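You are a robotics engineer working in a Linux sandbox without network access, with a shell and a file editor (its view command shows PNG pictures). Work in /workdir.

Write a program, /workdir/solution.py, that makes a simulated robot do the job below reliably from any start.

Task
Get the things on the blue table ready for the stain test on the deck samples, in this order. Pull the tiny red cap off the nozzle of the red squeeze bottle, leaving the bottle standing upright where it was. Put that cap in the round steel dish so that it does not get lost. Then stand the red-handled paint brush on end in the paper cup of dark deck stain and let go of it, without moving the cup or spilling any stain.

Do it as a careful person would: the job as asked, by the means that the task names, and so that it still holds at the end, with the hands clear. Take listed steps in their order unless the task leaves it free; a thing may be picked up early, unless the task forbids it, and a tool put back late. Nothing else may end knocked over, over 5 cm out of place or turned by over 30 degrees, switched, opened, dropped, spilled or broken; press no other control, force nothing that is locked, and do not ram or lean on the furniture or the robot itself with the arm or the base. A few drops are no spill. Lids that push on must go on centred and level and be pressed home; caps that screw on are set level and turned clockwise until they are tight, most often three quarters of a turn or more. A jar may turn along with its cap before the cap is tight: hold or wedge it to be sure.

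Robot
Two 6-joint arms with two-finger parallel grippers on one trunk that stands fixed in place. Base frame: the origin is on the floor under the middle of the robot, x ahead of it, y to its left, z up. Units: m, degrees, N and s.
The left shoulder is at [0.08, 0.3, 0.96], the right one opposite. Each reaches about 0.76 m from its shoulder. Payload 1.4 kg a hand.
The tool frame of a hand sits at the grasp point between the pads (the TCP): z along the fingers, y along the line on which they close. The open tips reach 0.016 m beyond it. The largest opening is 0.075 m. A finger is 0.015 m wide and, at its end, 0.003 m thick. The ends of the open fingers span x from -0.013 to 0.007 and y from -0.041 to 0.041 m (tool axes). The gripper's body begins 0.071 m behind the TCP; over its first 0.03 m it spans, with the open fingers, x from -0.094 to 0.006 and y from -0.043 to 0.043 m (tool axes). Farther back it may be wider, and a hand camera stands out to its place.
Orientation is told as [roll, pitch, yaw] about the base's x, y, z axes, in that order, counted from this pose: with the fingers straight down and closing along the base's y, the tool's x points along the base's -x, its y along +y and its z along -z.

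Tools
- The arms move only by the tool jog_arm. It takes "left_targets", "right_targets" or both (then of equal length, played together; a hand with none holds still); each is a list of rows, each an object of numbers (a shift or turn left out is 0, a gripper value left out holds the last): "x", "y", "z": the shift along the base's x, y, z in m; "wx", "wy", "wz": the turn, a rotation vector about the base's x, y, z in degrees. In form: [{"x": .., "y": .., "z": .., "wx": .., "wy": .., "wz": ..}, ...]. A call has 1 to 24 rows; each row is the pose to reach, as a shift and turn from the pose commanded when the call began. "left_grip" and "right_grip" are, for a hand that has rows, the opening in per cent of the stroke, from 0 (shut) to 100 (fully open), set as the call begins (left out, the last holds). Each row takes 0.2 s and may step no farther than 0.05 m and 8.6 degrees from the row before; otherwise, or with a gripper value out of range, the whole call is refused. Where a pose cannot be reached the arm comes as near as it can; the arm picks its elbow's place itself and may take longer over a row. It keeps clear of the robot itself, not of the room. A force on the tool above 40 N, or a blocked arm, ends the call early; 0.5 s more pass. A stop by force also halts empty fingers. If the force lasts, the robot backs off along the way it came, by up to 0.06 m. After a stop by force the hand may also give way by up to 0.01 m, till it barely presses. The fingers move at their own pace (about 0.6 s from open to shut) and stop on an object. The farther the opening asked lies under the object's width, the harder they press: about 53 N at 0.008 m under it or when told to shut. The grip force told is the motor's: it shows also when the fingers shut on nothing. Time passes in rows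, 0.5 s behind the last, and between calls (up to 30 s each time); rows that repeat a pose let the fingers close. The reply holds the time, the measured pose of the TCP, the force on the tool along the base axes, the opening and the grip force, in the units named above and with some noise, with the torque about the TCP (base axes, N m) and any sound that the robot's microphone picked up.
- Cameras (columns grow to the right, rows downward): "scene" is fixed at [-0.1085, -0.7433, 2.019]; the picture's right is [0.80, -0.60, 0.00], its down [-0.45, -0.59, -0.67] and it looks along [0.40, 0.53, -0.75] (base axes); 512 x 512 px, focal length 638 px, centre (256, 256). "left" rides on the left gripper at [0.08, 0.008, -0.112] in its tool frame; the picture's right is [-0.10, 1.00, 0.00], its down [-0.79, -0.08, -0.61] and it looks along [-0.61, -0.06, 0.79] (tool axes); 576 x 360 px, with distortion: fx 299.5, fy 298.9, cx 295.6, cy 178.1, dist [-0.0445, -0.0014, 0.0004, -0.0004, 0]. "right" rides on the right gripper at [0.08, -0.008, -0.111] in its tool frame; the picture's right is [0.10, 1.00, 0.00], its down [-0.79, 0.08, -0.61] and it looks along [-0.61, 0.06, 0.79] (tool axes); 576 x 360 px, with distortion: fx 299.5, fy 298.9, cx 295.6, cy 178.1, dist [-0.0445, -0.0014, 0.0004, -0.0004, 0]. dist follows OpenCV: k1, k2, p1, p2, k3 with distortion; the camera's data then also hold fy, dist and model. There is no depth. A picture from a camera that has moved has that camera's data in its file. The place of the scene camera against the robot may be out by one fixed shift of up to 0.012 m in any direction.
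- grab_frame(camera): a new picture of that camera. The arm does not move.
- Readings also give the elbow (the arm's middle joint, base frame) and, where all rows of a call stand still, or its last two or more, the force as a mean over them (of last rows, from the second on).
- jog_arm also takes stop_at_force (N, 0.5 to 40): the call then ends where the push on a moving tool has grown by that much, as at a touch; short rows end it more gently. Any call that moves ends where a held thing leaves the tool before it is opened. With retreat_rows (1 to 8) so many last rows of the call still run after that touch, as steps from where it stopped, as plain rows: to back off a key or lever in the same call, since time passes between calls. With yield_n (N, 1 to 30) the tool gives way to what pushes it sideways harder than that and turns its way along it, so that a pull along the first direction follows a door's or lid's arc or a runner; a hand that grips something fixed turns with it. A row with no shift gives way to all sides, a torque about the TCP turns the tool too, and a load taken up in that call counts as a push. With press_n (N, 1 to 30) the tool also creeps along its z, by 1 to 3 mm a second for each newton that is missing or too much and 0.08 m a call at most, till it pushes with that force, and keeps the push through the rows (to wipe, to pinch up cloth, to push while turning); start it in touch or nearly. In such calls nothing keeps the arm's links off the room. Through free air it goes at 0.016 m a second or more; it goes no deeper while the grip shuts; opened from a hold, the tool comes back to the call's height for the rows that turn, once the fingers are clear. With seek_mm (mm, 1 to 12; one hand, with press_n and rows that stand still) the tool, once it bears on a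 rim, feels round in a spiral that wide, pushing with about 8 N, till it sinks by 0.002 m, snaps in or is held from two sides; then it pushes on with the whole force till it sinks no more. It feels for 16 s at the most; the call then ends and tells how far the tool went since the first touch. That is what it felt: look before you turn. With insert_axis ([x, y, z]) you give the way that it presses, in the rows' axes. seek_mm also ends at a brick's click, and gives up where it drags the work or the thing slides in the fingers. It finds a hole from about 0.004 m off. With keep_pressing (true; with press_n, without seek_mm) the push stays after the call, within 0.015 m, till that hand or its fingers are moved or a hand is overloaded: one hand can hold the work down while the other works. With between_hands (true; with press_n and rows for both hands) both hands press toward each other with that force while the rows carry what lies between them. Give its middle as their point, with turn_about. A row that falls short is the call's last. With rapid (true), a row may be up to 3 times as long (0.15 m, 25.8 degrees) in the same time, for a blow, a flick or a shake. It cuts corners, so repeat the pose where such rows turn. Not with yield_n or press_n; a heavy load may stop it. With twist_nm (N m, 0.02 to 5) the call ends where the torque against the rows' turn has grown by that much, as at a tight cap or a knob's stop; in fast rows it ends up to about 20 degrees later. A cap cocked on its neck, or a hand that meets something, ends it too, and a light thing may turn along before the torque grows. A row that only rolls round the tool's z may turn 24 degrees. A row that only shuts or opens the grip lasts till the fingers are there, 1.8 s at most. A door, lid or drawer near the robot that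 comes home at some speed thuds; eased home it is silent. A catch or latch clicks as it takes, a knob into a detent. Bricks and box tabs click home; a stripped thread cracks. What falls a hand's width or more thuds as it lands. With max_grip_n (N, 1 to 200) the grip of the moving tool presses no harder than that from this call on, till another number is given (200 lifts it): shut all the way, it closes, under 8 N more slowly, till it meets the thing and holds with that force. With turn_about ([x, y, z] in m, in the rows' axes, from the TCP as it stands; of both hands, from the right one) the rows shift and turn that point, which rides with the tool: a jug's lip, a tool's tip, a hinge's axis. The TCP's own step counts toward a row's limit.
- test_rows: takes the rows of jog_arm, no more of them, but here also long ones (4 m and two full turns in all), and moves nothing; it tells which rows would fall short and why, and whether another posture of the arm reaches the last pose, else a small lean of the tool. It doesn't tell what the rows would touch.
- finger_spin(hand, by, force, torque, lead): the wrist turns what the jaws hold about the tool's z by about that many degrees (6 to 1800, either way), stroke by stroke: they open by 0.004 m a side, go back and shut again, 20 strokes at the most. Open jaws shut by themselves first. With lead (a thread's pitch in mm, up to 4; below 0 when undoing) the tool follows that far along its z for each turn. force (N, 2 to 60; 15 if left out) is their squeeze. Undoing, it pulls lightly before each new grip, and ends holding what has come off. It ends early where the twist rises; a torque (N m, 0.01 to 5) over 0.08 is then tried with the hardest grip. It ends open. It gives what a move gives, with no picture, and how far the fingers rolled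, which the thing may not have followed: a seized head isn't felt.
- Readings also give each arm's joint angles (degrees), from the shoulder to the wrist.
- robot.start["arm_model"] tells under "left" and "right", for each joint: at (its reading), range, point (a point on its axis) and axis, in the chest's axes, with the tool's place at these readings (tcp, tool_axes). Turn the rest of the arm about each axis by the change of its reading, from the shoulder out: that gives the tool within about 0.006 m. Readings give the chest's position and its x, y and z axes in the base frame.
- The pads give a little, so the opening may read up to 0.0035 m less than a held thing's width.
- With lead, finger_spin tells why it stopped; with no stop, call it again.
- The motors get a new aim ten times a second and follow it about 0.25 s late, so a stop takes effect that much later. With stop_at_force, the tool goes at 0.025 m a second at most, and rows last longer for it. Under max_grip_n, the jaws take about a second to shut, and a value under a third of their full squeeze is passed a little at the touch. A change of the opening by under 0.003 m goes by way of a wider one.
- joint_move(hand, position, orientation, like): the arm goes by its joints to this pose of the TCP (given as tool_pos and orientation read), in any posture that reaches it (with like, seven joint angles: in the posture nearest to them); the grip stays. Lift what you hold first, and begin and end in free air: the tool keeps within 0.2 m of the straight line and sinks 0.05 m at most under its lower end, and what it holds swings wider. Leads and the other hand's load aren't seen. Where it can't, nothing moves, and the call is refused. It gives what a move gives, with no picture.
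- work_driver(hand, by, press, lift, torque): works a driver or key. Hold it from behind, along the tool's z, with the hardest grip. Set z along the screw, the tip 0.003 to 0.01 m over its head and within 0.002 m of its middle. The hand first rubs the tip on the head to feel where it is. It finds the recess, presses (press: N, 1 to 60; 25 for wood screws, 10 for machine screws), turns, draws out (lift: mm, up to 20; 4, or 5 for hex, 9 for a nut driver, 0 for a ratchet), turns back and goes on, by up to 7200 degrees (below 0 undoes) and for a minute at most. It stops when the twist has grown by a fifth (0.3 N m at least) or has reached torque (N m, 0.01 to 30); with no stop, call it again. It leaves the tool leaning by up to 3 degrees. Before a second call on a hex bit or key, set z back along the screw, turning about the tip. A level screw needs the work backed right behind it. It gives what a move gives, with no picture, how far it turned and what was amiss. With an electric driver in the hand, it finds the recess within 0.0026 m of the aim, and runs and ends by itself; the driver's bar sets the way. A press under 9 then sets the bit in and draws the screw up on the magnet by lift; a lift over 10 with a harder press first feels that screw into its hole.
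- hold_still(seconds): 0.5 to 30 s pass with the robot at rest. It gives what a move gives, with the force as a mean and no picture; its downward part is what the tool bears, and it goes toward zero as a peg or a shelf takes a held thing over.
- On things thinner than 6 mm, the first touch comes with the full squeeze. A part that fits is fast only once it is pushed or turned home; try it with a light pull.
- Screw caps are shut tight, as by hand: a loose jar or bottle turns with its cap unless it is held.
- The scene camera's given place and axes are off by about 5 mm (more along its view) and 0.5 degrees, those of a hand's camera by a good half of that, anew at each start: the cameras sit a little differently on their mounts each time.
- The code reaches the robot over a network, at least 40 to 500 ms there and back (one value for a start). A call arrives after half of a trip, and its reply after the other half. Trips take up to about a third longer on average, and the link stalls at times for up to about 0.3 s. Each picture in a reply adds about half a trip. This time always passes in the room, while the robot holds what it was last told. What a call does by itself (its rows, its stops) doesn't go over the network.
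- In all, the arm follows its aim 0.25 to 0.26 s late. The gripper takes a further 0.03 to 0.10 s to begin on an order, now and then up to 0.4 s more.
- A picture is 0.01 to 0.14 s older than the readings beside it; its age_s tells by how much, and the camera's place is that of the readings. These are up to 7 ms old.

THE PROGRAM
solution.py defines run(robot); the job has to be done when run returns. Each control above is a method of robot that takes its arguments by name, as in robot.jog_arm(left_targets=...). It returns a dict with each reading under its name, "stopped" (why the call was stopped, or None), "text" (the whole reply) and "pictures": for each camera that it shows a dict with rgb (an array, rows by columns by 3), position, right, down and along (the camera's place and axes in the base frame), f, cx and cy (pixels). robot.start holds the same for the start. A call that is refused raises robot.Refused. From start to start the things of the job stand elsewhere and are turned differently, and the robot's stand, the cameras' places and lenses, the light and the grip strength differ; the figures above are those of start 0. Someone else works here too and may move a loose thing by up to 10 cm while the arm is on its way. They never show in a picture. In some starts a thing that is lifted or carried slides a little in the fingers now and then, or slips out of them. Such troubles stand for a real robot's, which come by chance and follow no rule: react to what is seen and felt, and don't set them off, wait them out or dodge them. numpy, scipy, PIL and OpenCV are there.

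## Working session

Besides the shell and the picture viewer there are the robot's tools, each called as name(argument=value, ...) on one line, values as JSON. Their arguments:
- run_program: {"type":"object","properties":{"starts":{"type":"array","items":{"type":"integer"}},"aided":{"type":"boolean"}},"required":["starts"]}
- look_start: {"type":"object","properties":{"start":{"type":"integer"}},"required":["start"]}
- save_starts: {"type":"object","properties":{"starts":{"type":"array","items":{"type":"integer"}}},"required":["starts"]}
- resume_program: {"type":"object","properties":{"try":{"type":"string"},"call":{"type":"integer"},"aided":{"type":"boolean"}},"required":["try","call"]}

Start 0 reads:
clock: 0.0
left_tool_pos: [0.3051, 0.2995, 1.0332]
left_orientation: [-0.4, 0.1, -0.1]
left_force: [-0.3, -0.5, -0.4]
left_torque: [-0.02, -0.01, 0.01]
left_grip_width: 0.0749
left_grip_force: 0.0
left_joint angles: [-0.1, 4.8, 0.0, 87.5, 87.8, 89.6, -0.2]
left_elbow: [0.1021, 0.2992, 1.2229]
right_tool_pos: [0.2364, -0.463, 1.0347]
right_orientation: [-0.5, 0.1, -0.3]
right_force: [0.3, -0.2, 0.1]
right_torque: [-0.01, -0.02, 0.03]
right_grip_width: 0.075
right_grip_force: 0.0
right_joint angles: [-36.2, 1.4, 0.0, 90.7, 87.7, 90.5, -35.9]
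right_elbow: [0.0814, -0.3204, 1.2221]
chest position: [-0.0001, -0.0, 0.9601]
chest axes: [[1.0, 0.0, 0.0], [0.0, 1.0, 0.0], [0.0, 0.0, 1.0]]
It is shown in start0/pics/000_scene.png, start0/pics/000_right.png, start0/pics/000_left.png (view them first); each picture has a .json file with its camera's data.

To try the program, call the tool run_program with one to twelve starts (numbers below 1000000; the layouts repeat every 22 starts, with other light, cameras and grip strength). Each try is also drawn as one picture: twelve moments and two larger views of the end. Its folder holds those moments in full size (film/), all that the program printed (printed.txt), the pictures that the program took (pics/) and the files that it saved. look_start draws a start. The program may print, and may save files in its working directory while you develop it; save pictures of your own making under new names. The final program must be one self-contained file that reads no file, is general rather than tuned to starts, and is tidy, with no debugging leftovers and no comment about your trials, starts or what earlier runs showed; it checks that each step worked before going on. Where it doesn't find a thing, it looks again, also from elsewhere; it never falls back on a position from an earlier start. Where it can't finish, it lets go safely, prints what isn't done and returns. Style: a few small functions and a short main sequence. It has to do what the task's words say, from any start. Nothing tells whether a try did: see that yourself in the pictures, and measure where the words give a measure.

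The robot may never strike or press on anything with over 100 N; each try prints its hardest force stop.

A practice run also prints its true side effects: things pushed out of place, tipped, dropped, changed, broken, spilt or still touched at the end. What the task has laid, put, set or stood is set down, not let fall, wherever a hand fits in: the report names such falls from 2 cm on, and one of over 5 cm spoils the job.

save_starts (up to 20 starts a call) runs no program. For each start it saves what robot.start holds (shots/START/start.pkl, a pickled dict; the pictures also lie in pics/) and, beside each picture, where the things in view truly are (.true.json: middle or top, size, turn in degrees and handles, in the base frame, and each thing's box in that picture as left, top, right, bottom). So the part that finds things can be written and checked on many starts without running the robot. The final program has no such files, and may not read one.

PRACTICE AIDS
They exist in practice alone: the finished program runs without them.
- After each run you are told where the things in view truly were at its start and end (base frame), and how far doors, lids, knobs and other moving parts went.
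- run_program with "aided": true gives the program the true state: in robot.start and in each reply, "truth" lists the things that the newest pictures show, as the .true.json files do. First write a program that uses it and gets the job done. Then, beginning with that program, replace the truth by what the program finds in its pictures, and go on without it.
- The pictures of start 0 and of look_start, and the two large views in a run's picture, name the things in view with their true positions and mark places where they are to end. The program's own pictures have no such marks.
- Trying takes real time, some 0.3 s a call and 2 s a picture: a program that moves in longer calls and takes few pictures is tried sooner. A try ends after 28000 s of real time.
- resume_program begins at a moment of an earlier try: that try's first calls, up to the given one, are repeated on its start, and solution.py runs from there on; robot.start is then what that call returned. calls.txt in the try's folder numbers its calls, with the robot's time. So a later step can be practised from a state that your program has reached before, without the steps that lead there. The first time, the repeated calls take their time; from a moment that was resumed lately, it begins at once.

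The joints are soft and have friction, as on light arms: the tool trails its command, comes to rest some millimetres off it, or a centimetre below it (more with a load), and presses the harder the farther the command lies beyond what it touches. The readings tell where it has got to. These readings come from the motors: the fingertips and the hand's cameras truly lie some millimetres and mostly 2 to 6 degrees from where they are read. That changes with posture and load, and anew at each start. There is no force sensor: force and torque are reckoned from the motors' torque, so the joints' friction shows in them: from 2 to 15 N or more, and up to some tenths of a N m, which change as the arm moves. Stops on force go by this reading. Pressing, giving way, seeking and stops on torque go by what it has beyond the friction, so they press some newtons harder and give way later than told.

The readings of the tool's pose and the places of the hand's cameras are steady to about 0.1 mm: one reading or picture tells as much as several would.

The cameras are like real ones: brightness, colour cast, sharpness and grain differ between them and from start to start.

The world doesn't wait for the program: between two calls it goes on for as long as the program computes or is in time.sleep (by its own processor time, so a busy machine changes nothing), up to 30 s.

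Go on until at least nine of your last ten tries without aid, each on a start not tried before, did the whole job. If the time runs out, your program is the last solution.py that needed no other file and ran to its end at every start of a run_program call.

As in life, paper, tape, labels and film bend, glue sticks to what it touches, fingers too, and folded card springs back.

```bash
cd /workdir; ls -laR . | head -50; cat start0/pics/*.json; nproc; free -g; python3 -c "import sys, numpy, scipy, cv2, PIL; print(sys.version, numpy.__version__, scipy.__version__, cv2.__version__, PIL.__version__)"
```

```text
.:
total 16
drwxr-xr-x  4 agent agent 4096 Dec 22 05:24 .
drwxr-xr-x 22 root  root  4096 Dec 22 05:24 ..
drwxr-xr-x  2 agent agent 4096 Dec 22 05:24 pics
drwxr-xr-x  3 agent agent 4096 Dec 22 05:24 start0

./pics:
total 8
drwxr-xr-x 2 agent agent 4096 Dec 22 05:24 .
drwxr-xr-x 4 agent agent 4096 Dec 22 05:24 ..

./start0:
total 12
drwxr-xr-x 3 agent agent 4096 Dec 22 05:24 .
drwxr-xr-x 4 agent agent 4096 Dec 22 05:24 ..
drwxr-xr-x 2 agent agent 4096 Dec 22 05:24 pics

./start0/pics:
total 852
drwxr-xr-x 2 agent agent   4096 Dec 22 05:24 .
drwxr-xr-x 3 agent agent   4096 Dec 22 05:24 ..
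-rw-r--r-- 1 agent agent    279 Jan  1  1970 000_left.json
-rw-r--r-- 1 agent agent 229175 Jan  1  1970 000_left.png
-rw-r--r-- 1 agent agent    280 Jan  1  1970 000_right.json
-rw-r--r-- 1 agent agent 249335 Jan  1  1970 000_right.png
-rw-r--r-- 1 agent agent    199 Jan  1  1970 000_scene.json
-rw-r--r-- 1 agent agent 372323 Jan  1  1970 000_scene.png
{"position": [0.2234, 0.3078, 1.1446], "right": [0.099, 0.9951, -0.0078], "down": [0.7872, -0.0736, 0.6123], "along": [0.6087, -0.0668, -0.7906], "f": 299.5, "cx": 295.6, "cy": 178.1, "fy": 298.9, "dist": [-0.0445, -0.0014, 0.0004, -0.0004, 0], "model": "radial", "age_s": 0.042}{"position": [0.1567, -0.4697, 1.1462], "right": [-0.0922, 0.9957, -0.0095], "down": [0.7886, 0.0788, 0.6098], "along": [0.6079, 0.0487, -0.7925], "f": 299.5, "cx": 295.6, "cy": 178.1, "fy": 298.9, "dist": [-0.0445, -0.0014, 0.0004, -0.0004, 0], "model": "radial", "age_s": 0.045}{"position": [-0.1085, -0.7433, 2.019], "right": [0.7965, -0.6046, 0.0], "down": [-0.4514, -0.5948, -0.6652], "along": [0.4022, 0.5298, -0.7467], "f": 637.5, "cx": 256.0, "cy": 256.0, "age_s": 0.089}2
               total        used        free      shared  buff/cache   available
Mem:               3           0           3           0           0           3
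Swap:              0           0           0
3.13.15 (main, Aug  5 2026, 12:25:43) [GCC 15.3.0] 2.3.5 1.16.1 4.12.0 12.3.0
```

View /workdir/start0/pics/000_scene.png

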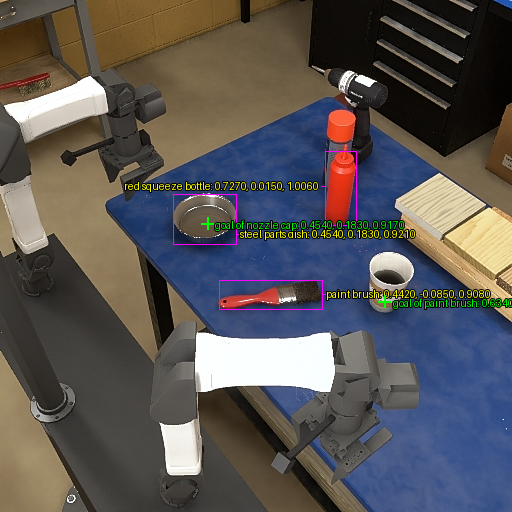

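View /workdir/start0/pics/000_right.png

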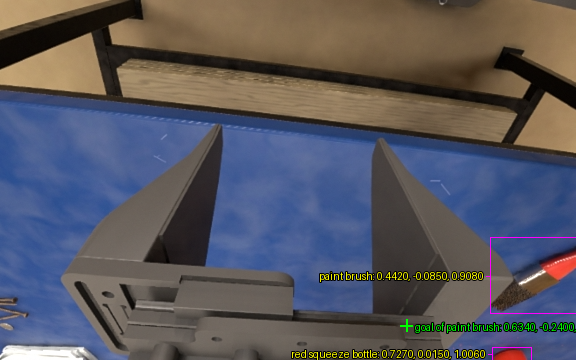

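View /workdir/start0/pics/000_left.png

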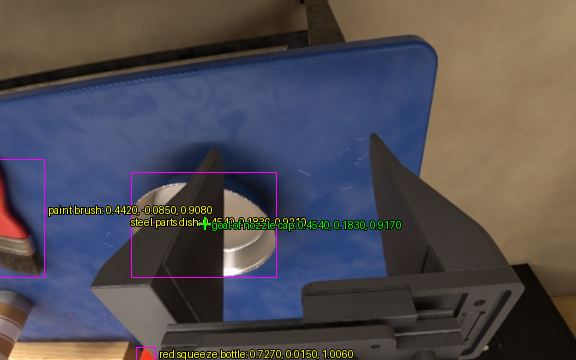

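save_starts(starts=[0,1,2,3,4,5,6,7,8,9,10,11,12,13,14,15,16,17,18,19])

```text
shots/0: start.pkl, pics/000_scene.true.json, pics/000_right.true.json, pics/000_left.true.json
shots/1: start.pkl, pics/000_scene.true.json, pics/000_right.true.json, pics/000_left.true.json
shots/2: start.pkl, pics/000_scene.true.json, pics/000_right.true.json, pics/000_left.true.json
shots/3: start.pkl, pics/000_scene.true.json, pics/000_right.true.json, pics/000_left.true.json
shots/4: start.pkl, pics/000_scene.true.json, pics/000_right.true.json, pics/000_left.true.json
shots/5: start.pkl, pics/000_scene.true.json, pics/000_right.true.json, pics/000_left.true.json
shots/6: start.pkl, pics/000_scene.true.json, pics/000_right.true.json, pics/000_left.true.json
shots/7: start.pkl, pics/000_scene.true.json, pics/000_right.true.json, pics/000_left.true.json
shots/8: start.pkl, pics/000_scene.true.json, pics/000_right.true.json, pics/000_left.true.json
start 9: the simulator could not run this start; take another
shots/10: start.pkl, pics/000_scene.true.json, pics/000_right.true.json, pics/000_left.true.json
shots/11: start.pkl, pics/000_scene.true.json, pics/000_right.true.json, pics/000_left.true.json
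shots/12: start.pkl, pics/000_scene.true.json, pics/000_right.true.json, pics/000_left.true.json
shots/13: start.pkl, pics/000_scene.true.json, pics/000_right.true.json, pics/000_left.true.json
shots/14: start.pkl, pics/000_scene.true.json, pics/000_right.true.json, pics/000_left.true.json
shots/15: start.pkl, pics/000_scene.true.json, pics/000_right.true.json, pics/000_left.true.json
shots/16: start.pkl, pics/000_scene.true.json, pics/000_right.true.json, pics/000_left.true.json
shots/17: start.pkl, pics/000_scene.true.json, pics/000_right.true.json, pics/000_left.true.json
shots/18: start.pkl, pics/000_scene.true.json, pics/000_right.true.json, pics/000_left.true.json
shots/19: start.pkl, pics/000_scene.true.json, pics/000_right.true.json, pics/000_left.true.json
```

```bash
cd /workdir; ls shots/0 shots/0/pics; cat shots/0/pics/*.true.json; python3 -c "
import pickle
d=pickle.load(open('shots/0/start.pkl','rb'))
for k,v in d.items():
    if k=='pictures':
        for c,p in v.items():
            print(c,{a:(b if a!='rgb' else b.shape) for a,b in p.items()})
    else: print(k,repr(v))
"
```

```text
shots/0:
pics
start.pkl

shots/0/pics:
000_left.json
000_left.png
000_left.true.json
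000_right.json
000_right.png
000_right.true.json
000_scene.json
000_scene.png
000_scene.true.json
{"time_s": 0.0, "things": [{"name": "red squeeze bottle", "centre": [0.727, 0.015, 1.006], "size": [0.057, 0.057, 0.213], "yaw": -180.0, "tilt": 0, "foot_top_z": [0.9, 1.113], "box": [136, 347, 155, 370]}, {"name": "steel parts dish", "centre": [0.454, 0.183, 0.921], "size": [0.15, 0.146, 0.042], "yaw": 121.0, "tilt": 0, "foot_top_z": [0.9, 0.942], "box": [131, 172, 276, 277]}, {"name": "paint brush", "centre": [0.442, -0.085, 0.908], "size": [0.22, 0.051, 0.017], "yaw": -28.0, "tilt": 0, "foot_top_z": [0.9, 0.917], "handles": [[0.385, -0.055, 0.908]], "box": [-7, 159, 44, 277]}, {"name": "stain cup", "top": [0.634, -0.24, 0.905], "size": [0.042, 0.042], "yaw": 45.0}]}{"time_s": 0.0, "things": [{"name": "red squeeze bottle", "centre": [0.727, 0.015, 1.006], "size": [0.057, 0.057, 0.213], "yaw": -180.0, "tilt": 0, "foot_top_z": [0.9, 1.113], "box": [492, 347, 531, 368]}, {"name": "steel parts dish", "centre": [0.454, 0.183, 0.921], "size": [0.15, 0.146, 0.042], "yaw": 121.0, "tilt": 0, "foot_top_z": [0.9, 0.942]}, {"name": "paint brush", "centre": [0.442, -0.085, 0.908], "size": [0.22, 0.051, 0.017], "yaw": -28.0, "tilt": 0, "foot_top_z": [0.9, 0.917], "handles": [[0.385, -0.055, 0.908]], "box": [490, 237, 597, 313]}, {"name": "stain cup", "top": [0.634, -0.24, 0.905], "size": [0.042, 0.042], "yaw": 45.0}]}{"time_s": 0.0, "things": [{"name": "red squeeze bottle", "centre": [0.727, 0.015, 1.006], "size": [0.057, 0.057, 0.213], "yaw": -180.0, "tilt": 0, "foot_top_z": [0.9, 1.113], "box": [325, 151, 356, 225]}, {"name": "steel parts dish", "centre": [0.454, 0.183, 0.921], "size": [0.15, 0.146, 0.042], "yaw": 121.0, "tilt": 0, "foot_top_z": [0.9, 0.942], "box": [173, 194, 236, 244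]}, {"name": "paint brush", "centre": [0.442, -0.085, 0.908], "size": [0.22, 0.051, 0.017], "yaw": -28.0, "tilt": 0, "foot_top_z": [0.9, 0.917], "handles": [[0.385, -0.055, 0.908]], "box": [219, 280, 322, 309]}, {"name": "stain cup", "top": [0.634, -0.24, 0.905], "size": [0.042, 0.042], "yaw": 45.0}]}stopped None
text 'clock: 0.0\nleft_tool_pos: [0.3051, 0.2995, 1.0332]\nleft_orientation: [-0.4, 0.1, -0.1]\nleft_force: [-0.3, -0.5, -0.4]\nleft_torque: [-0.02, -0.01, 0.01]\nleft_grip_width: 0.0749\nleft_grip_force: 0.0\nleft_joint angles: [-0.1, 4.8, 0.0, 87.5, 87.8, 89.6, -0.2]\nleft_elbow: [0.1021, 0.2992, 1.2229]\nright_tool_pos: [0.2364, -0.463, 1.0347]\nright_orientation: [-0.5, 0.1, -0.3]\nright_force: [0.3, -0.2, 0.1]\nright_torque: [-0.01, -0.02, 0.03]\nright_grip_width: 0.075\nright_grip_force: 0.0\nright_joint angles: [-36.2, 1.4, 0.0, 90.7, 87.7, 90.5, -35.9]\nright_elbow: [0.0814, -0.3204, 1.2221]\nchest position: [-0.0001, -0.0, 0.9601]\nchest axes: [[1.0, 0.0, 0.0], [0.0, 1.0, 0.0], [0.0, 0.0, 1.0]]'
clock 0.0
left_tool_pos [0.3051, 0.2995, 1.0332]
left_orientation [-0.4, 0.1, -0.1]
left_force [-0.3, -0.5, -0.4]
left_torque [-0.02, -0.01, 0.01]
left_grip_width 0.0749
left_grip_force 0.0
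left_joint angles [-0.1, 4.8, 0.0, 87.5, 87.8, 89.6, -0.2]
left_elbow [0.1021, 0.2992, 1.2229]
right_tool_pos [0.2364, -0.463, 1.0347]
right_orientation [-0.5, 0.1, -0.3]
right_force [0.3, -0.2, 0.1]
right_torque [-0.01, -0.02, 0.03]
right_grip_width 0.075
right_grip_force 0.0
right_joint angles [-36.2, 1.4, 0.0, 90.7, 87.7, 90.5, -35.9]
right_elbow [0.0814, -0.3204, 1.2221]
chest position [-0.0001, -0.0, 0.9601]
chest axes [[1.0, 0.0, 0.0], [0.0, 1.0, 0.0], [0.0, 0.0, 1.0]]
scene {'position': array([-0.1085, -0.7433,  2.019 ]), 'right': array([ 0.7965, -0.6046,  0.    ]), 'down': array([-0.4514, -0.5948, -0.6652]), 'along': array([ 0.4022,  0.5298, -0.7467]), 'f': 637.5, 'cx': 256.0, 'cy': 256.0, 'age_s': 0.089, 'rgb': (512, 512, 3)}
right {'position': array([ 0.1567, -0.4697,  1.1462]), 'right': array([-0.0922,  0.9957, -0.0095]), 'down': array([0.7886, 0.0788, 0.6098]), 'along': array([ 0.6079,  0.0487, -0.7925]), 'f': 299.5, 'cx': 295.6, 'cy': 178.1, 'fy': 298.9, 'dist': array([-0.0445, -0.0014,  0.0004, -0.0004,  0.    ]), 'model': 'radial', 'age_s': 0.045, 'rgb': (360, 576, 3)}
left {'position': array([0.2234, 0.3078, 1.1446]), 'right': array([ 0.099 ,  0.9951, -0.0078]), 'down': array([ 0.7872, -0.0736,  0.6123]), 'along': array([ 0.6087, -0.0668, -0.7906]), 'f': 299.5, 'cx': 295.6, 'cy': 178.1, 'fy': 298.9, 'dist': array([-0.0445, -0.0014,  0.0004, -0.0004,  0.    ]), 'model': 'radial', 'age_s': 0.042, 'rgb': (360, 576, 3)}
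arm_model {'left': {'at': [-0.11, 4.8, 0.0, 87.46, 87.8, 89.59, -0.23], 'range': [[-148.0, 173.0], [-88.0, 118.0], [0.0, 0.0], [2.0, 175.0], [-88.0, 88.0], [2.0, 178.0], [-118.0, 118.0]], 'point': [[0.06, 0.3, -0.0409], [0.08, 0.3, 0.0], [0.08, 0.3, 0.0], [0.1021, 0.3001, 0.2631], [0.3492, 0.3005, 0.3134], [0.3887, 0.3006, 0.2394], [0.3491, 0.3003, 0.2041]], 'axis': [[0.0, 0.0, -1.0], [-0.002, 1.0, 0.0], [0.0, 0.0, 0.0], [-0.002, 1.0, 0.0], [-0.002, 1.0, 0.0], [1.0, 0.002, -0.0009], [0.0009, 0.0071, 1.0]], 'slides': [False, False, False, False, False, False, False], 'tcp': [0.305, 0.2995, 0.0731], 'tool_axes': [[-1.0, 0.0021, 0.0009], [0.0021, 1.0, -0.0071], [-0.0009, -0.0071, -1.0]]}, 'right': {'at': [-36.21, 1.38, 0.0, 90.73, 87.69, 90.49, -35.87], 'range': [[-148.0, 173.0], [-88.0, 118.0], [0.0, 0.0], [2.0, 175.0], [-88.0, 88.0], [2.0, 178.0], [-118.0, 118.0]], 'point': [[0.06, -0.3, -0.0409], [0.0762, -0.3118, 0.0], [0.0762, -0.3118, 0.0], [0.0813, -0.3155, 0.2639], [0.2806, -0.4615, 0.3149], [0.3127, -0.485, 0.241], [0.2807, -0.462, 0.2056]], 'axis': [[0.0, 0.0, 1.0], [0.5907, 0.8069, 0.0], [0.0, 0.0, 0.0], [0.5907, 0.8069, 0.0], [0.5907, 0.8069, 0.0], [-0.8069, 0.5907, -0.0036], [-0.0022, -0.009, -1.0]], 'slides': [False, False, False, False, False, False, False], 'tcp': [0.2364, -0.4629, 0.0747], 'tool_axes': [[-1.0, 0.0059, 0.0021], [0.0059, 0.9999, -0.009], [-0.0022, -0.009, -1.0]]}}
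```

save_starts(starts=[20,21,22,23,24,25,26,27,28,29,30,31,32,33,34,35,36,37,38,39])

```text
shots/20: start.pkl, pics/000_scene.true.json, pics/000_right.true.json, pics/000_left.true.json
shots/21: start.pkl, pics/000_scene.true.json, pics/000_right.true.json, pics/000_left.true.json
shots/22: start.pkl, pics/000_scene.true.json, pics/000_right.true.json, pics/000_left.true.json
shots/23: start.pkl, pics/000_scene.true.json, pics/000_right.true.json, pics/000_left.true.json
shots/24: start.pkl, pics/000_scene.true.json, pics/000_right.true.json, pics/000_left.true.json
shots/25: start.pkl, pics/000_scene.true.json, pics/000_right.true.json, pics/000_left.true.json
shots/26: start.pkl, pics/000_scene.true.json, pics/000_right.true.json, pics/000_left.true.json
shots/27: start.pkl, pics/000_scene.true.json, pics/000_right.true.json, pics/000_left.true.json
shots/28: start.pkl, pics/000_scene.true.json, pics/000_right.true.json, pics/000_left.true.json
shots/29: start.pkl, pics/000_scene.true.json, pics/000_right.true.json, pics/000_left.true.json
shots/30: start.pkl, pics/000_scene.true.json, pics/000_right.true.json, pics/000_left.true.json
shots/31: start.pkl, pics/000_scene.true.json, pics/000_right.true.json, pics/000_left.true.json
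shots/32: start.pkl, pics/000_scene.true.json, pics/000_right.true.json, pics/000_left.true.json
shots/33: start.pkl, pics/000_scene.true.json, pics/000_right.true.json, pics/000_left.true.json
shots/34: start.pkl, pics/000_scene.true.json, pics/000_right.true.json, pics/000_left.true.json
shots/35: start.pkl, pics/000_scene.true.json, pics/000_right.true.json, pics/000_left.true.json
shots/36: start.pkl, pics/000_scene.true.json, pics/000_right.true.json, pics/000_left.true.json
shots/37: start.pkl, pics/000_scene.true.json, pics/000_right.true.json, pics/000_left.true.json
shots/38: start.pkl, pics/000_scene.true.json, pics/000_right.true.json, pics/000_left.true.json
shots/39: start.pkl, pics/000_scene.true.json, pics/000_right.true.json, pics/000_left.true.json
```

```bash
cd /workdir; mkdir -p dev; cat > dev/ls.py <<'E'
import pickle, json, glob, numpy as np, cv2
ims=[]
for s in range(40):
    try: d=pickle.load(open(f'shots/{s}/start.pkl','rb'))
    except: continue
    t=json.load(open(f'shots/{s}/pics/000_scene.true.json'))['things']
    o=f'{s:2d} '
    for x in t:
        o+=f"| {x['name'][:5]} {x.get('centre',x.get('top'))} {x['size']} {x['yaw']} "
    print(o)
    print('    ',d['left_tool_pos'],d['right_tool_pos'],d['chest position'],d['pictures']['scene']['position'],d['pictures']['scene']['f'], d['pictures']['left']['f'])
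    im=d['pictures']['scene']['rgb'][:,:,::-1].copy()
    cv2.putText(im,str(s),(5,30),0,1,(0,255,255),2)
    ims.append(im)
for k in range(0,len(ims),9):
    b=ims[k:k+9]
    while len(b)<9: b.append(np.zeros_like(ims[0]))
    cv2.imwrite(f'dev/m{k//9}.jpg',np.vstack([np.hstack(b[i:i+3]) for i in (0,3,6)]))
E
python3 dev/ls.py
```

```text
 0 | red s [0.727, 0.015, 1.006] [0.057, 0.057, 0.213] -180.0 | steel [0.454, 0.183, 0.921] [0.15, 0.146, 0.042] 121.0 | paint [0.442, -0.085, 0.908] [0.22, 0.051, 0.017] -28.0 | stain [0.634, -0.24, 0.905] [0.042, 0.042] 45.0 
     [0.3051, 0.2995, 1.0332] [0.2364, -0.463, 1.0347] [-0.0001, -0.0, 0.9601] [-0.1085 -0.7433  2.019 ] 637.5 299.5
 1 | red s [0.579, 0.17, 1.006] [0.057, 0.057, 0.213] -95.0 | nozzl [0.579, 0.17, 1.119] [0.009, 0.009, 0.012] -95.0 | steel [0.37, 0.238, 0.921] [0.15, 0.146, 0.042] -93.0 | paint [0.447, 0.004, 0.908] [0.22, 0.051, 0.017] -38.0 | cup o [0.518, -0.217, 0.956] [0.09, 0.088, 0.112] -170.0 
     [0.3035, 0.3028, 1.0327] [0.2368, -0.4634, 1.0347] [0.0001, 0.0, 0.96] [ 0.7917 -0.4927  1.7756] 613.6 299.5
 2 | red s [0.788, 0.303, 1.006] [0.057, 0.057, 0.213] 23.0 | steel [0.451, 0.174, 0.921] [0.15, 0.146, 0.042] -96.0 | paint [0.448, -0.069, 0.908] [0.22, 0.051, 0.017] -129.0 | cup o [0.647, -0.199, 0.956] [0.09, 0.088, 0.112] -50.0 
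     [0.3052, 0.3004, 0.8853] [0.3075, -0.3004, 0.8848] [-0.0002, 0.0002, 0.9601] [ 0.2205 -0.4236  1.8489] 541.2 299.5
 3 | red s [0.665, 0.147, 1.006] [0.057, 0.057, 0.213] -76.0 | steel [0.512, 0.15, 0.921] [0.15, 0.146, 0.042] -69.0 | paint [0.403, -0.072, 0.908] [0.22, 0.051, 0.017] -114.0 | stain [0.552, -0.142, 0.905] [0.042, 0.042] 77.0 
     [0.3035, 0.2979, 1.0331] [0.2381, -0.461, 1.0344] [0.0001, -0.0001, 0.9601] [ 0.1062 -0.5438  1.8086] 413.1 299.5
 4 | red s [0.723, 0.073, 1.006] [0.057, 0.057, 0.213] 103.0 | nozzl [0.723, 0.073, 1.119] [0.009, 0.009, 0.012] 103.0 | steel [0.381, 0.248, 0.921] [0.15, 0.146, 0.042] -48.0 | paint [0.4, -0.124, 0.908] [0.22, 0.051, 0.017] -97.0 | stain [0.669, -0.198, 0.905] [0.042, 0.042] -17.0 
     [0.3054, 0.3012, 1.0331] [0.2367, -0.4629, 1.0343] [-0.0001, -0.0001, 0.9599] [ 0.3918 -0.8558  1.5838] 673.4 299.5
 5 | red s [0.604, -0.018, 1.006] [0.057, 0.057, 0.213] -77.0 | nozzl [0.604, -0.018, 1.119] [0.009, 0.009, 0.012] -77.0 | steel [0.44, 0.014, 0.921] [0.15, 0.146, 0.042] -155.0 | paint [0.495, -0.246, 0.908] [0.22, 0.051, 0.017] -138.0 | stain [0.526, -0.417, 0.905] [0.042, 0.042] -127.0 | cup o [0.526, -0.417, 0.956] [0.09, 0.088, 0.112] -127.0 
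     [0.3055, 0.2991, 1.0332] [0.237, -0.462, 1.0345] [-0.0001, 0.0002, 0.9601] [0.562  0.4928 1.7999] 703.4 299.5
 6 | red s [0.747, -0.036, 1.006] [0.057, 0.057, 0.213] -109.0 | nozzl [0.747, -0.036, 1.119] [0.009, 0.009, 0.012] -109.0 | steel [0.471, 0.036, 0.921] [0.15, 0.146, 0.042] -150.0 | paint [0.431, -0.15, 0.908] [0.22, 0.051, 0.017] -159.0 | stain [0.564, -0.356, 0.905] [0.042, 0.042] -120.0 | cup o [0.564, -0.356, 0.956] [0.09, 0.088, 0.112] -120.0 
     [0.3068, 0.3005, 1.0322] [0.2368, -0.4624, 1.034] [0.0001, 0.0001, 0.9603] [ 1.1202 -0.5586  1.6213] 526.7 299.5
 7 | red s [0.698, 0.028, 1.006] [0.057, 0.057, 0.213] 141.0 | nozzl [0.698, 0.028, 1.119] [0.009, 0.009, 0.012] 141.0 | steel [0.392, 0.229, 0.921] [0.15, 0.146, 0.042] 80.0 | paint [0.468, -0.124, 0.908] [0.22, 0.051, 0.017] -33.0 | cup o [0.565, -0.3, 0.956] [0.09, 0.088, 0.112] 87.0 
     [0.3064, 0.3, 1.0338] [0.2369, -0.4623, 1.0346] [0.0, 0.0, 0.9599] [ 1.0156 -0.5789  1.5937] 468.9 299.5
 8 | red s [0.679, 0.071, 1.006] [0.057, 0.057, 0.213] -134.0 | nozzl [0.679, 0.071, 1.119] [0.009, 0.009, 0.012] -134.0 | steel [0.433, 0.167, 0.921] [0.15, 0.146, 0.042] -10.0 | paint [0.494, -0.077, 0.908] [0.22, 0.051, 0.017] -151.0 | cup o [0.56, -0.338, 0.956] [0.09, 0.088, 0.112] 126.0 
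     [0.3058, 0.3025, 0.8847] [0.3068, -0.3021, 0.8843] [-0.0001, -0.0002, 0.9599] [ 0.732  -0.5799  1.7466] 534.6 299.5
10 | red s [0.704, 0.296, 1.006] [0.057, 0.057, 0.213] -103.0 | nozzl [0.704, 0.296, 1.119] [0.009, 0.009, 0.012] -103.0 | steel [0.525, 0.231, 0.921] [0.15, 0.146, 0.042] 172.0 | paint [0.377, -0.138, 0.908] [0.22, 0.051, 0.017] 105.0 | stain [0.578, -0.197, 0.905] [0.042, 0.042] -7.0 | cup o [0.578, -0.197, 0.956] [0.09, 0.088, 0.112] -7.0 
     [0.3033, 0.3024, 1.0326] [0.2368, -0.4642, 1.0346] [0.0, -0.0001, 0.9601] [1.2083 0.3741 1.4915] 661.6 299.5
11 | red s [0.801, 0.212, 1.006] [0.057, 0.057, 0.213] -88.0 | nozzl [0.801, 0.212, 1.119] [0.009, 0.009, 0.012] -88.0 | steel [0.42, 0.071, 0.921] [0.15, 0.146, 0.042] -146.0 | paint [0.508, -0.166, 0.908] [0.22, 0.051, 0.017] -144.0 | stain [0.697, -0.241, 0.905] [0.042, 0.042] -149.0 | cup o [0.697, -0.241, 0.956] [0.09, 0.088, 0.112] -149.0 
     [0.3081, 0.298, 0.8858] [0.3029, -0.2997, 0.8843] [0.0001, -0.0001, 0.96] [1.1641 0.4877 1.4232] 553.0 299.5
12 | red s [0.654, 0.133, 1.006] [0.057, 0.057, 0.213] -92.0 | steel [0.455, 0.199, 0.921] [0.15, 0.146, 0.042] -87.0 | paint [0.43, -0.055, 0.908] [0.22, 0.051, 0.017] 110.0 | cup o [0.686, -0.322, 0.956] [0.09, 0.088, 0.112] -122.0 
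     [0.2928, 0.3758, 0.8851] [0.3063, -0.2992, 0.8846] [0.0, -0.0, 0.96] [ 0.7402 -0.681   1.6819] 488.6 299.5
13 | red s [0.649, 0.181, 1.006] [0.057, 0.057, 0.213] 60.0 | nozzl [0.649, 0.181, 1.119] [0.009, 0.009, 0.012] 60.0 | steel [0.469, 0.203, 0.921] [0.15, 0.146, 0.042] 161.0 | paint [0.351, -0.191, 0.908] [0.22, 0.051, 0.017] -85.0 | stain [0.505, -0.269, 0.905] [0.042, 0.042] 36.0 | cup o [0.505, -0.269, 0.956] [0.09, 0.088, 0.112] 36.0 
     [0.3067, 0.2984, 1.0324] [0.2427, -0.4674, 1.0347] [-0.0, 0.0001, 0.9601] [0.8198 0.5331 1.6482] 703.4 299.5
14 | red s [0.652, -0.12, 1.006] [0.057, 0.057, 0.213] 26.0 | steel [0.417, 0.129, 0.921] [0.15, 0.146, 0.042] -141.0 | paint [0.512, -0.285, 0.908] [0.22, 0.051, 0.017] 24.0 | cup o [0.582, -0.429, 0.956] [0.09, 0.088, 0.112] -145.0 
     [0.306, 0.3026, 1.0329] [0.2376, -0.4614, 1.034] [-0.0001, -0.0001, 0.9602] [-0.0277 -0.3323  1.8846] 467.4 299.5
15 | red s [0.673, 0.089, 1.006] [0.057, 0.057, 0.213] 10.0 | nozzl [0.673, 0.089, 1.119] [0.009, 0.009, 0.012] 10.0 | steel [0.388, 0.155, 0.921] [0.15, 0.146, 0.042] -145.0 | paint [0.393, -0.118, 0.908] [0.22, 0.051, 0.017] 70.0 
     [0.3057, 0.3006, 1.0332] [0.2456, -0.4699, 1.0338] [-0.0001, -0.0, 0.9602] [ 1.0171 -0.3536  1.6973] 594.7 299.5
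16 | red s [0.571, -0.044, 1.006] [0.057, 0.057, 0.213] 48.0 | nozzl [0.571, -0.044, 1.119] [0.009, 0.009, 0.012] 48.0 | steel [0.372, 0.109, 0.921] [0.15, 0.146, 0.042] -35.0 | paint [0.362, -0.164, 0.908] [0.22, 0.051, 0.017] -86.0 | cup o [0.492, -0.307, 0.956] [0.09, 0.088, 0.112] -48.0 
     [0.305, 0.3023, 1.0325] [0.2371, -0.4635, 1.0346] [-0.0, -0.0001, 0.96] [ 0.539  -0.7314  1.6558] 584.8 299.5
17 | red s [0.659, 0.153, 1.006] [0.057, 0.057, 0.213] 84.0 | nozzl [0.659, 0.153, 1.119] [0.009, 0.009, 0.012] 84.0 | steel [0.484, 0.243, 0.921] [0.15, 0.146, 0.042] 171.0 | paint [0.363, -0.18, 0.908] [0.22, 0.051, 0.017] 73.0 | stain [0.598, -0.227, 0.905] [0.042, 0.042] -161.0 | cup o [0.598, -0.227, 0.956] [0.09, 0.088, 0.112] -161.0 
     [0.306, 0.2995, 1.0329] [0.2365, -0.4627, 1.0347] [-0.0002, -0.0, 0.96] [0.1352 0.6219 1.6192] 573.9 299.5
18 | red s [0.659, 0.111, 1.006] [0.057, 0.057, 0.213] -74.0 | nozzl [0.659, 0.111, 1.119] [0.009, 0.009, 0.012] -74.0 | steel [0.364, 0.124, 0.921] [0.15, 0.146, 0.042] 97.0 | paint [0.426, -0.161, 0.908] [0.22, 0.051, 0.017] -163.0 | stain [0.641, -0.239, 0.905] [0.042, 0.042] 68.0 
     [0.3065, 0.3028, 1.0333] [0.2375, -0.4606, 1.0342] [0.0002, -0.0001, 0.9601] [1.1393 0.0506 1.5788] 683.2 299.5
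19 | red s [0.636, 0.189, 1.006] [0.057, 0.057, 0.213] 141.0 | nozzl [0.636, 0.189, 1.119] [0.009, 0.009, 0.012] 141.0 | steel [0.444, 0.233, 0.921] [0.15, 0.146, 0.042] -34.0 | paint [0.492, 0.008, 0.908] [0.22, 0.051, 0.017] 164.0 | stain [0.66, -0.172, 0.905] [0.042, 0.042] -3.0 
     [0.306, 0.302, 1.0331] [0.2368, -0.4632, 1.0348] [-0.0, 0.0001, 0.9599] [ 0.1653 -0.5372  1.8377] 637.3 299.5
20 | red s [0.672, 0.127, 1.006] [0.057, 0.057, 0.213] -27.0 | nozzl [0.672, 0.127, 1.119] [0.009, 0.009, 0.012] -27.0 | steel [0.521, 0.153, 0.921] [0.15, 0.146, 0.042] -101.0 | paint [0.468, -0.027, 0.908] [0.22, 0.051, 0.017] 176.0 | stain [0.542, -0.187, 0.905] [0.042, 0.042] 88.0 | cup o [0.542, -0.187, 0.956] [0.09, 0.088, 0.112] 88.0 
     [0.3076, 0.2974, 1.0329] [0.2372, -0.4634, 1.0347] [-0.0001, -0.0, 0.9599] [1.062  0.5154 1.4477] 665.1 299.5
21 | red s [0.698, 0.02, 1.006] [0.057, 0.057, 0.213] 78.0 | nozzl [0.698, 0.02, 1.119] [0.009, 0.009, 0.012] 78.0 | steel [0.531, 0.13, 0.921] [0.15, 0.146, 0.042] 150.0 | paint [0.353, -0.2, 0.908] [0.22, 0.051, 0.017] -82.0 | stain [0.522, -0.065, 0.905] [0.042, 0.042] 91.0 | cup o [0.522, -0.065, 0.956] [0.09, 0.088, 0.112] 91.0 
     [0.3056, 0.3025, 1.0332] [0.2381, -0.4617, 1.0342] [0.0001, -0.0, 0.96] [0.6597 0.5216 1.7861] 678.5 299.5
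22 | red s [0.727, 0.015, 1.006] [0.057, 0.057, 0.213] -180.0 | steel [0.454, 0.183, 0.921] [0.15, 0.146, 0.042] 121.0 | paint [0.442, -0.085, 0.908] [0.22, 0.051, 0.017] -28.0 | stain [0.634, -0.24, 0.905] [0.042, 0.042] 45.0 
     [0.305, 0.3012, 1.0332] [0.2364, -0.4631, 1.0347] [-0.0002, -0.0001, 0.9599] [ 0.0329 -0.5308  1.7762] 434.2 299.5
23 | red s [0.579, 0.17, 1.006] [0.057, 0.057, 0.213] -95.0 | steel [0.37, 0.238, 0.921] [0.15, 0.146, 0.042] -93.0 | paint [0.447, 0.004, 0.908] [0.22, 0.051, 0.017] -38.0 | cup o [0.518, -0.217, 0.956] [0.09, 0.088, 0.112] -170.0 
     [0.3032, 0.2997, 1.0323] [0.2379, -0.4616, 1.0344] [-0.0, 0.0001, 0.96] [ 0.1107 -0.5167  1.8444] 423.4 299.5
24 | red s [0.788, 0.303, 1.006] [0.057, 0.057, 0.213] 23.0 | nozzl [0.788, 0.303, 1.119] [0.009, 0.009, 0.012] 23.0 | steel [0.451, 0.174, 0.921] [0.15, 0.146, 0.042] -96.0 | paint [0.448, -0.069, 0.908] [0.22, 0.051, 0.017] -129.0 | cup o [0.647, -0.199, 0.956] [0.09, 0.088, 0.112] -50.0 
     [0.3057, 0.3001, 0.8853] [0.3072, -0.3003, 0.8848] [0.0, 0.0001, 0.9601] [0.4601 0.5525 1.8465] 463.3 299.5
25 | red s [0.665, 0.147, 1.006] [0.057, 0.057, 0.213] -76.0 | nozzl [0.665, 0.147, 1.119] [0.009, 0.009, 0.012] -76.0 | steel [0.512, 0.15, 0.921] [0.15, 0.146, 0.042] -69.0 | paint [0.403, -0.072, 0.908] [0.22, 0.051, 0.017] -114.0 | stain [0.552, -0.142, 0.905] [0.042, 0.042] 77.0 
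     [0.3034, 0.2996, 1.0329] [0.2368, -0.4623, 1.0344] [-0.0, -0.0, 0.96] [ 0.3723 -0.7925  1.6701] 692.3 299.5
26 | red s [0.723, 0.073, 1.006] [0.057, 0.057, 0.213] 103.0 | nozzl [0.723, 0.073, 1.119] [0.009, 0.009, 0.012] 103.0 | steel [0.381, 0.248, 0.921] [0.15, 0.146, 0.042] -48.0 | paint [0.4, -0.124, 0.908] [0.22, 0.051, 0.017] -97.0 | stain [0.669, -0.198, 0.905] [0.042, 0.042] -17.0 
     [0.305, 0.298, 1.0331] [0.2367, -0.4628, 1.0345] [-0.0, 0.0001, 0.9602] [ 0.9356 -0.5014  1.7717] 617.6 299.5
27 | red s [0.604, -0.018, 1.006] [0.057, 0.057, 0.213] -77.0 | nozzl [0.604, -0.018, 1.119] [0.009, 0.009, 0.012] -77.0 | steel [0.44, 0.014, 0.921] [0.15, 0.146, 0.042] -155.0 | paint [0.495, -0.246, 0.908] [0.22, 0.051, 0.017] -138.0 | stain [0.526, -0.417, 0.905] [0.042, 0.042] -127.0 | cup o [0.526, -0.417, 0.956] [0.09, 0.088, 0.112] -127.0 
     [0.3058, 0.3024, 1.0331] [0.2375, -0.4611, 1.0338] [-0.0001, 0.0003, 0.9599] [ 0.5147 -0.6695  1.7971] 527.9 299.5
28 | red s [0.747, -0.036, 1.006] [0.057, 0.057, 0.213] -109.0 | steel [0.471, 0.036, 0.921] [0.15, 0.146, 0.042] -150.0 | paint [0.431, -0.15, 0.908] [0.22, 0.051, 0.017] -159.0 | stain [0.564, -0.356, 0.905] [0.042, 0.042] -120.0 | cup o [0.564, -0.356, 0.956] [0.09, 0.088, 0.112] -120.0 
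     [0.3064, 0.302, 1.0322] [0.2368, -0.4616, 1.0341] [0.0001, -0.0001, 0.9599] [ 0.0946 -0.5717  1.796 ] 444.7 299.5
29 | red s [0.698, 0.028, 1.006] [0.057, 0.057, 0.213] 141.0 | nozzl [0.698, 0.028, 1.119] [0.009, 0.009, 0.012] 141.0 | steel [0.392, 0.229, 0.921] [0.15, 0.146, 0.042] 80.0 | paint [0.468, -0.124, 0.908] [0.22, 0.051, 0.017] -33.0 | cup o [0.565, -0.3, 0.956] [0.09, 0.088, 0.112] 87.0 
     [0.3063, 0.2991, 1.0335] [0.2378, -0.4615, 1.0344] [0.0001, -0.0001, 0.96] [ 0.9452 -0.3934  1.7977] 620.0 299.5
30 | red s [0.679, 0.071, 1.006] [0.057, 0.057, 0.213] -134.0 | steel [0.433, 0.167, 0.921] [0.15, 0.146, 0.042] -10.0 | paint [0.494, -0.077, 0.908] [0.22, 0.051, 0.017] -151.0 | cup o [0.56, -0.338, 0.956] [0.09, 0.088, 0.112] 126.0 
     [0.3063, 0.3008, 0.8844] [0.3066, -0.3022, 0.8845] [0.0, -0.0, 0.96] [-0.0529 -0.7861  1.9476] 697.7 299.5
31 | red s [0.752, -0.015, 1.006] [0.057, 0.057, 0.213] 119.0 | nozzl [0.752, -0.015, 1.119] [0.009, 0.009, 0.012] 119.0 | steel [0.448, -0.031, 0.921] [0.15, 0.146, 0.042] -76.0 | paint [0.416, -0.331, 0.908] [0.22, 0.051, 0.017] 116.0 | stain [0.69, -0.335, 0.905] [0.042, 0.042] 22.0 | cup o [0.69, -0.335, 0.956] [0.09, 0.088, 0.112] 22.0 
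     [0.3075, 0.2988, 0.8847] [0.2995, -0.2446, 0.8843] [-0.0, 0.0001, 0.9599] [1.0262 0.3967 1.7081] 655.1 299.5
32 | red s [0.704, 0.296, 1.006] [0.057, 0.057, 0.213] -103.0 | nozzl [0.704, 0.296, 1.119] [0.009, 0.009, 0.012] -103.0 | steel [0.525, 0.231, 0.921] [0.15, 0.146, 0.042] 172.0 | paint [0.377, -0.138, 0.908] [0.22, 0.051, 0.017] 105.0 | stain [0.578, -0.197, 0.905] [0.042, 0.042] -7.0 | cup o [0.578, -0.197, 0.956] [0.09, 0.088, 0.112] -7.0 
     [0.3035, 0.3005, 1.0324] [0.2368, -0.4639, 1.0348] [-0.0001, 0.0001, 0.9601] [ 1.0351 -0.2101  1.8544] 506.2 299.5
33 | red s [0.801, 0.212, 1.006] [0.057, 0.057, 0.213] -88.0 | nozzl [0.801, 0.212, 1.119] [0.009, 0.009, 0.012] -88.0 | steel [0.42, 0.071, 0.921] [0.15, 0.146, 0.042] -146.0 | paint [0.508, -0.166, 0.908] [0.22, 0.051, 0.017] -144.0 | stain [0.697, -0.241, 0.905] [0.042, 0.042] -149.0 | cup o [0.697, -0.241, 0.956] [0.09, 0.088, 0.112] -149.0 
     [0.3087, 0.2982, 0.886] [0.303, -0.2992, 0.8846] [-0.0, 0.0, 0.9601] [1.1356 0.5188 1.4327] 553.9 299.5
34 | red s [0.654, 0.133, 1.006] [0.057, 0.057, 0.213] -92.0 | steel [0.455, 0.199, 0.921] [0.15, 0.146, 0.042] -87.0 | paint [0.43, -0.055, 0.908] [0.22, 0.051, 0.017] 110.0 | cup o [0.686, -0.322, 0.956] [0.09, 0.088, 0.112] -122.0 
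     [0.2927, 0.3776, 0.8853] [0.3067, -0.2979, 0.8844] [0.0001, -0.0, 0.96] [ 0.1943 -0.541   1.8271] 503.4 299.5
35 | red s [0.649, 0.181, 1.006] [0.057, 0.057, 0.213] 60.0 | steel [0.469, 0.203, 0.921] [0.15, 0.146, 0.042] 161.0 | paint [0.351, -0.191, 0.908] [0.22, 0.051, 0.017] -85.0 | cup o [0.505, -0.269, 0.956] [0.09, 0.088, 0.112] 36.0 
     [0.3068, 0.3002, 1.0325] [0.2428, -0.4675, 1.0345] [0.0001, 0.0, 0.96] [ 0.2603 -0.5679  1.8393] 528.7 299.5
36 | red s [0.652, -0.12, 1.006] [0.057, 0.057, 0.213] 26.0 | nozzl [0.652, -0.12, 1.119] [0.009, 0.009, 0.012] 26.0 | steel [0.417, 0.129, 0.921] [0.15, 0.146, 0.042] -141.0 | paint [0.512, -0.285, 0.908] [0.22, 0.051, 0.017] 24.0 | cup o [0.582, -0.429, 0.956] [0.09, 0.088, 0.112] -145.0 
     [0.3061, 0.3029, 1.0327] [0.2376, -0.4611, 1.034] [0.0, -0.0001, 0.96] [ 0.6783 -0.6127  1.8376] 518.1 299.5
37 | red s [0.673, 0.089, 1.006] [0.057, 0.057, 0.213] 10.0 | steel [0.388, 0.155, 0.921] [0.15, 0.146, 0.042] -145.0 | paint [0.393, -0.118, 0.908] [0.22, 0.051, 0.017] 70.0 
     [0.3058, 0.2992, 1.0328] [0.2455, -0.4698, 1.0342] [0.0001, 0.0001, 0.9599] [ 0.0964 -0.511   1.8075] 558.7 299.5
38 | red s [0.571, -0.044, 1.006] [0.057, 0.057, 0.213] 48.0 | nozzl [0.571, -0.044, 1.119] [0.009, 0.009, 0.012] 48.0 | steel [0.372, 0.109, 0.921] [0.15, 0.146, 0.042] -35.0 | paint [0.362, -0.164, 0.908] [0.22, 0.051, 0.017] -86.0 | cup o [0.492, -0.307, 0.956] [0.09, 0.088, 0.112] -48.0 
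     [0.305, 0.3021, 1.0324] [0.2372, -0.4634, 1.0346] [0.0, -0.0, 0.9599] [ 0.7719 -0.4409  1.793 ] 609.9 299.5
39 | red s [0.659, 0.153, 1.006] [0.057, 0.057, 0.213] 84.0 | nozzl [0.659, 0.153, 1.119] [0.009, 0.009, 0.012] 84.0 | steel [0.484, 0.243, 0.921] [0.15, 0.146, 0.042] 171.0 | paint [0.363, -0.18, 0.908] [0.22, 0.051, 0.017] 73.0 | stain [0.598, -0.227, 0.905] [0.042, 0.042] -161.0 | cup o [0.598, -0.227, 0.956] [0.09, 0.088, 0.112] -161.0 
     [0.3059, 0.3014, 1.033] [0.2366, -0.4626, 1.0347] [0.0, -0.0001, 0.9602] [0.6902 0.619  1.6771] 654.0 299.5
```

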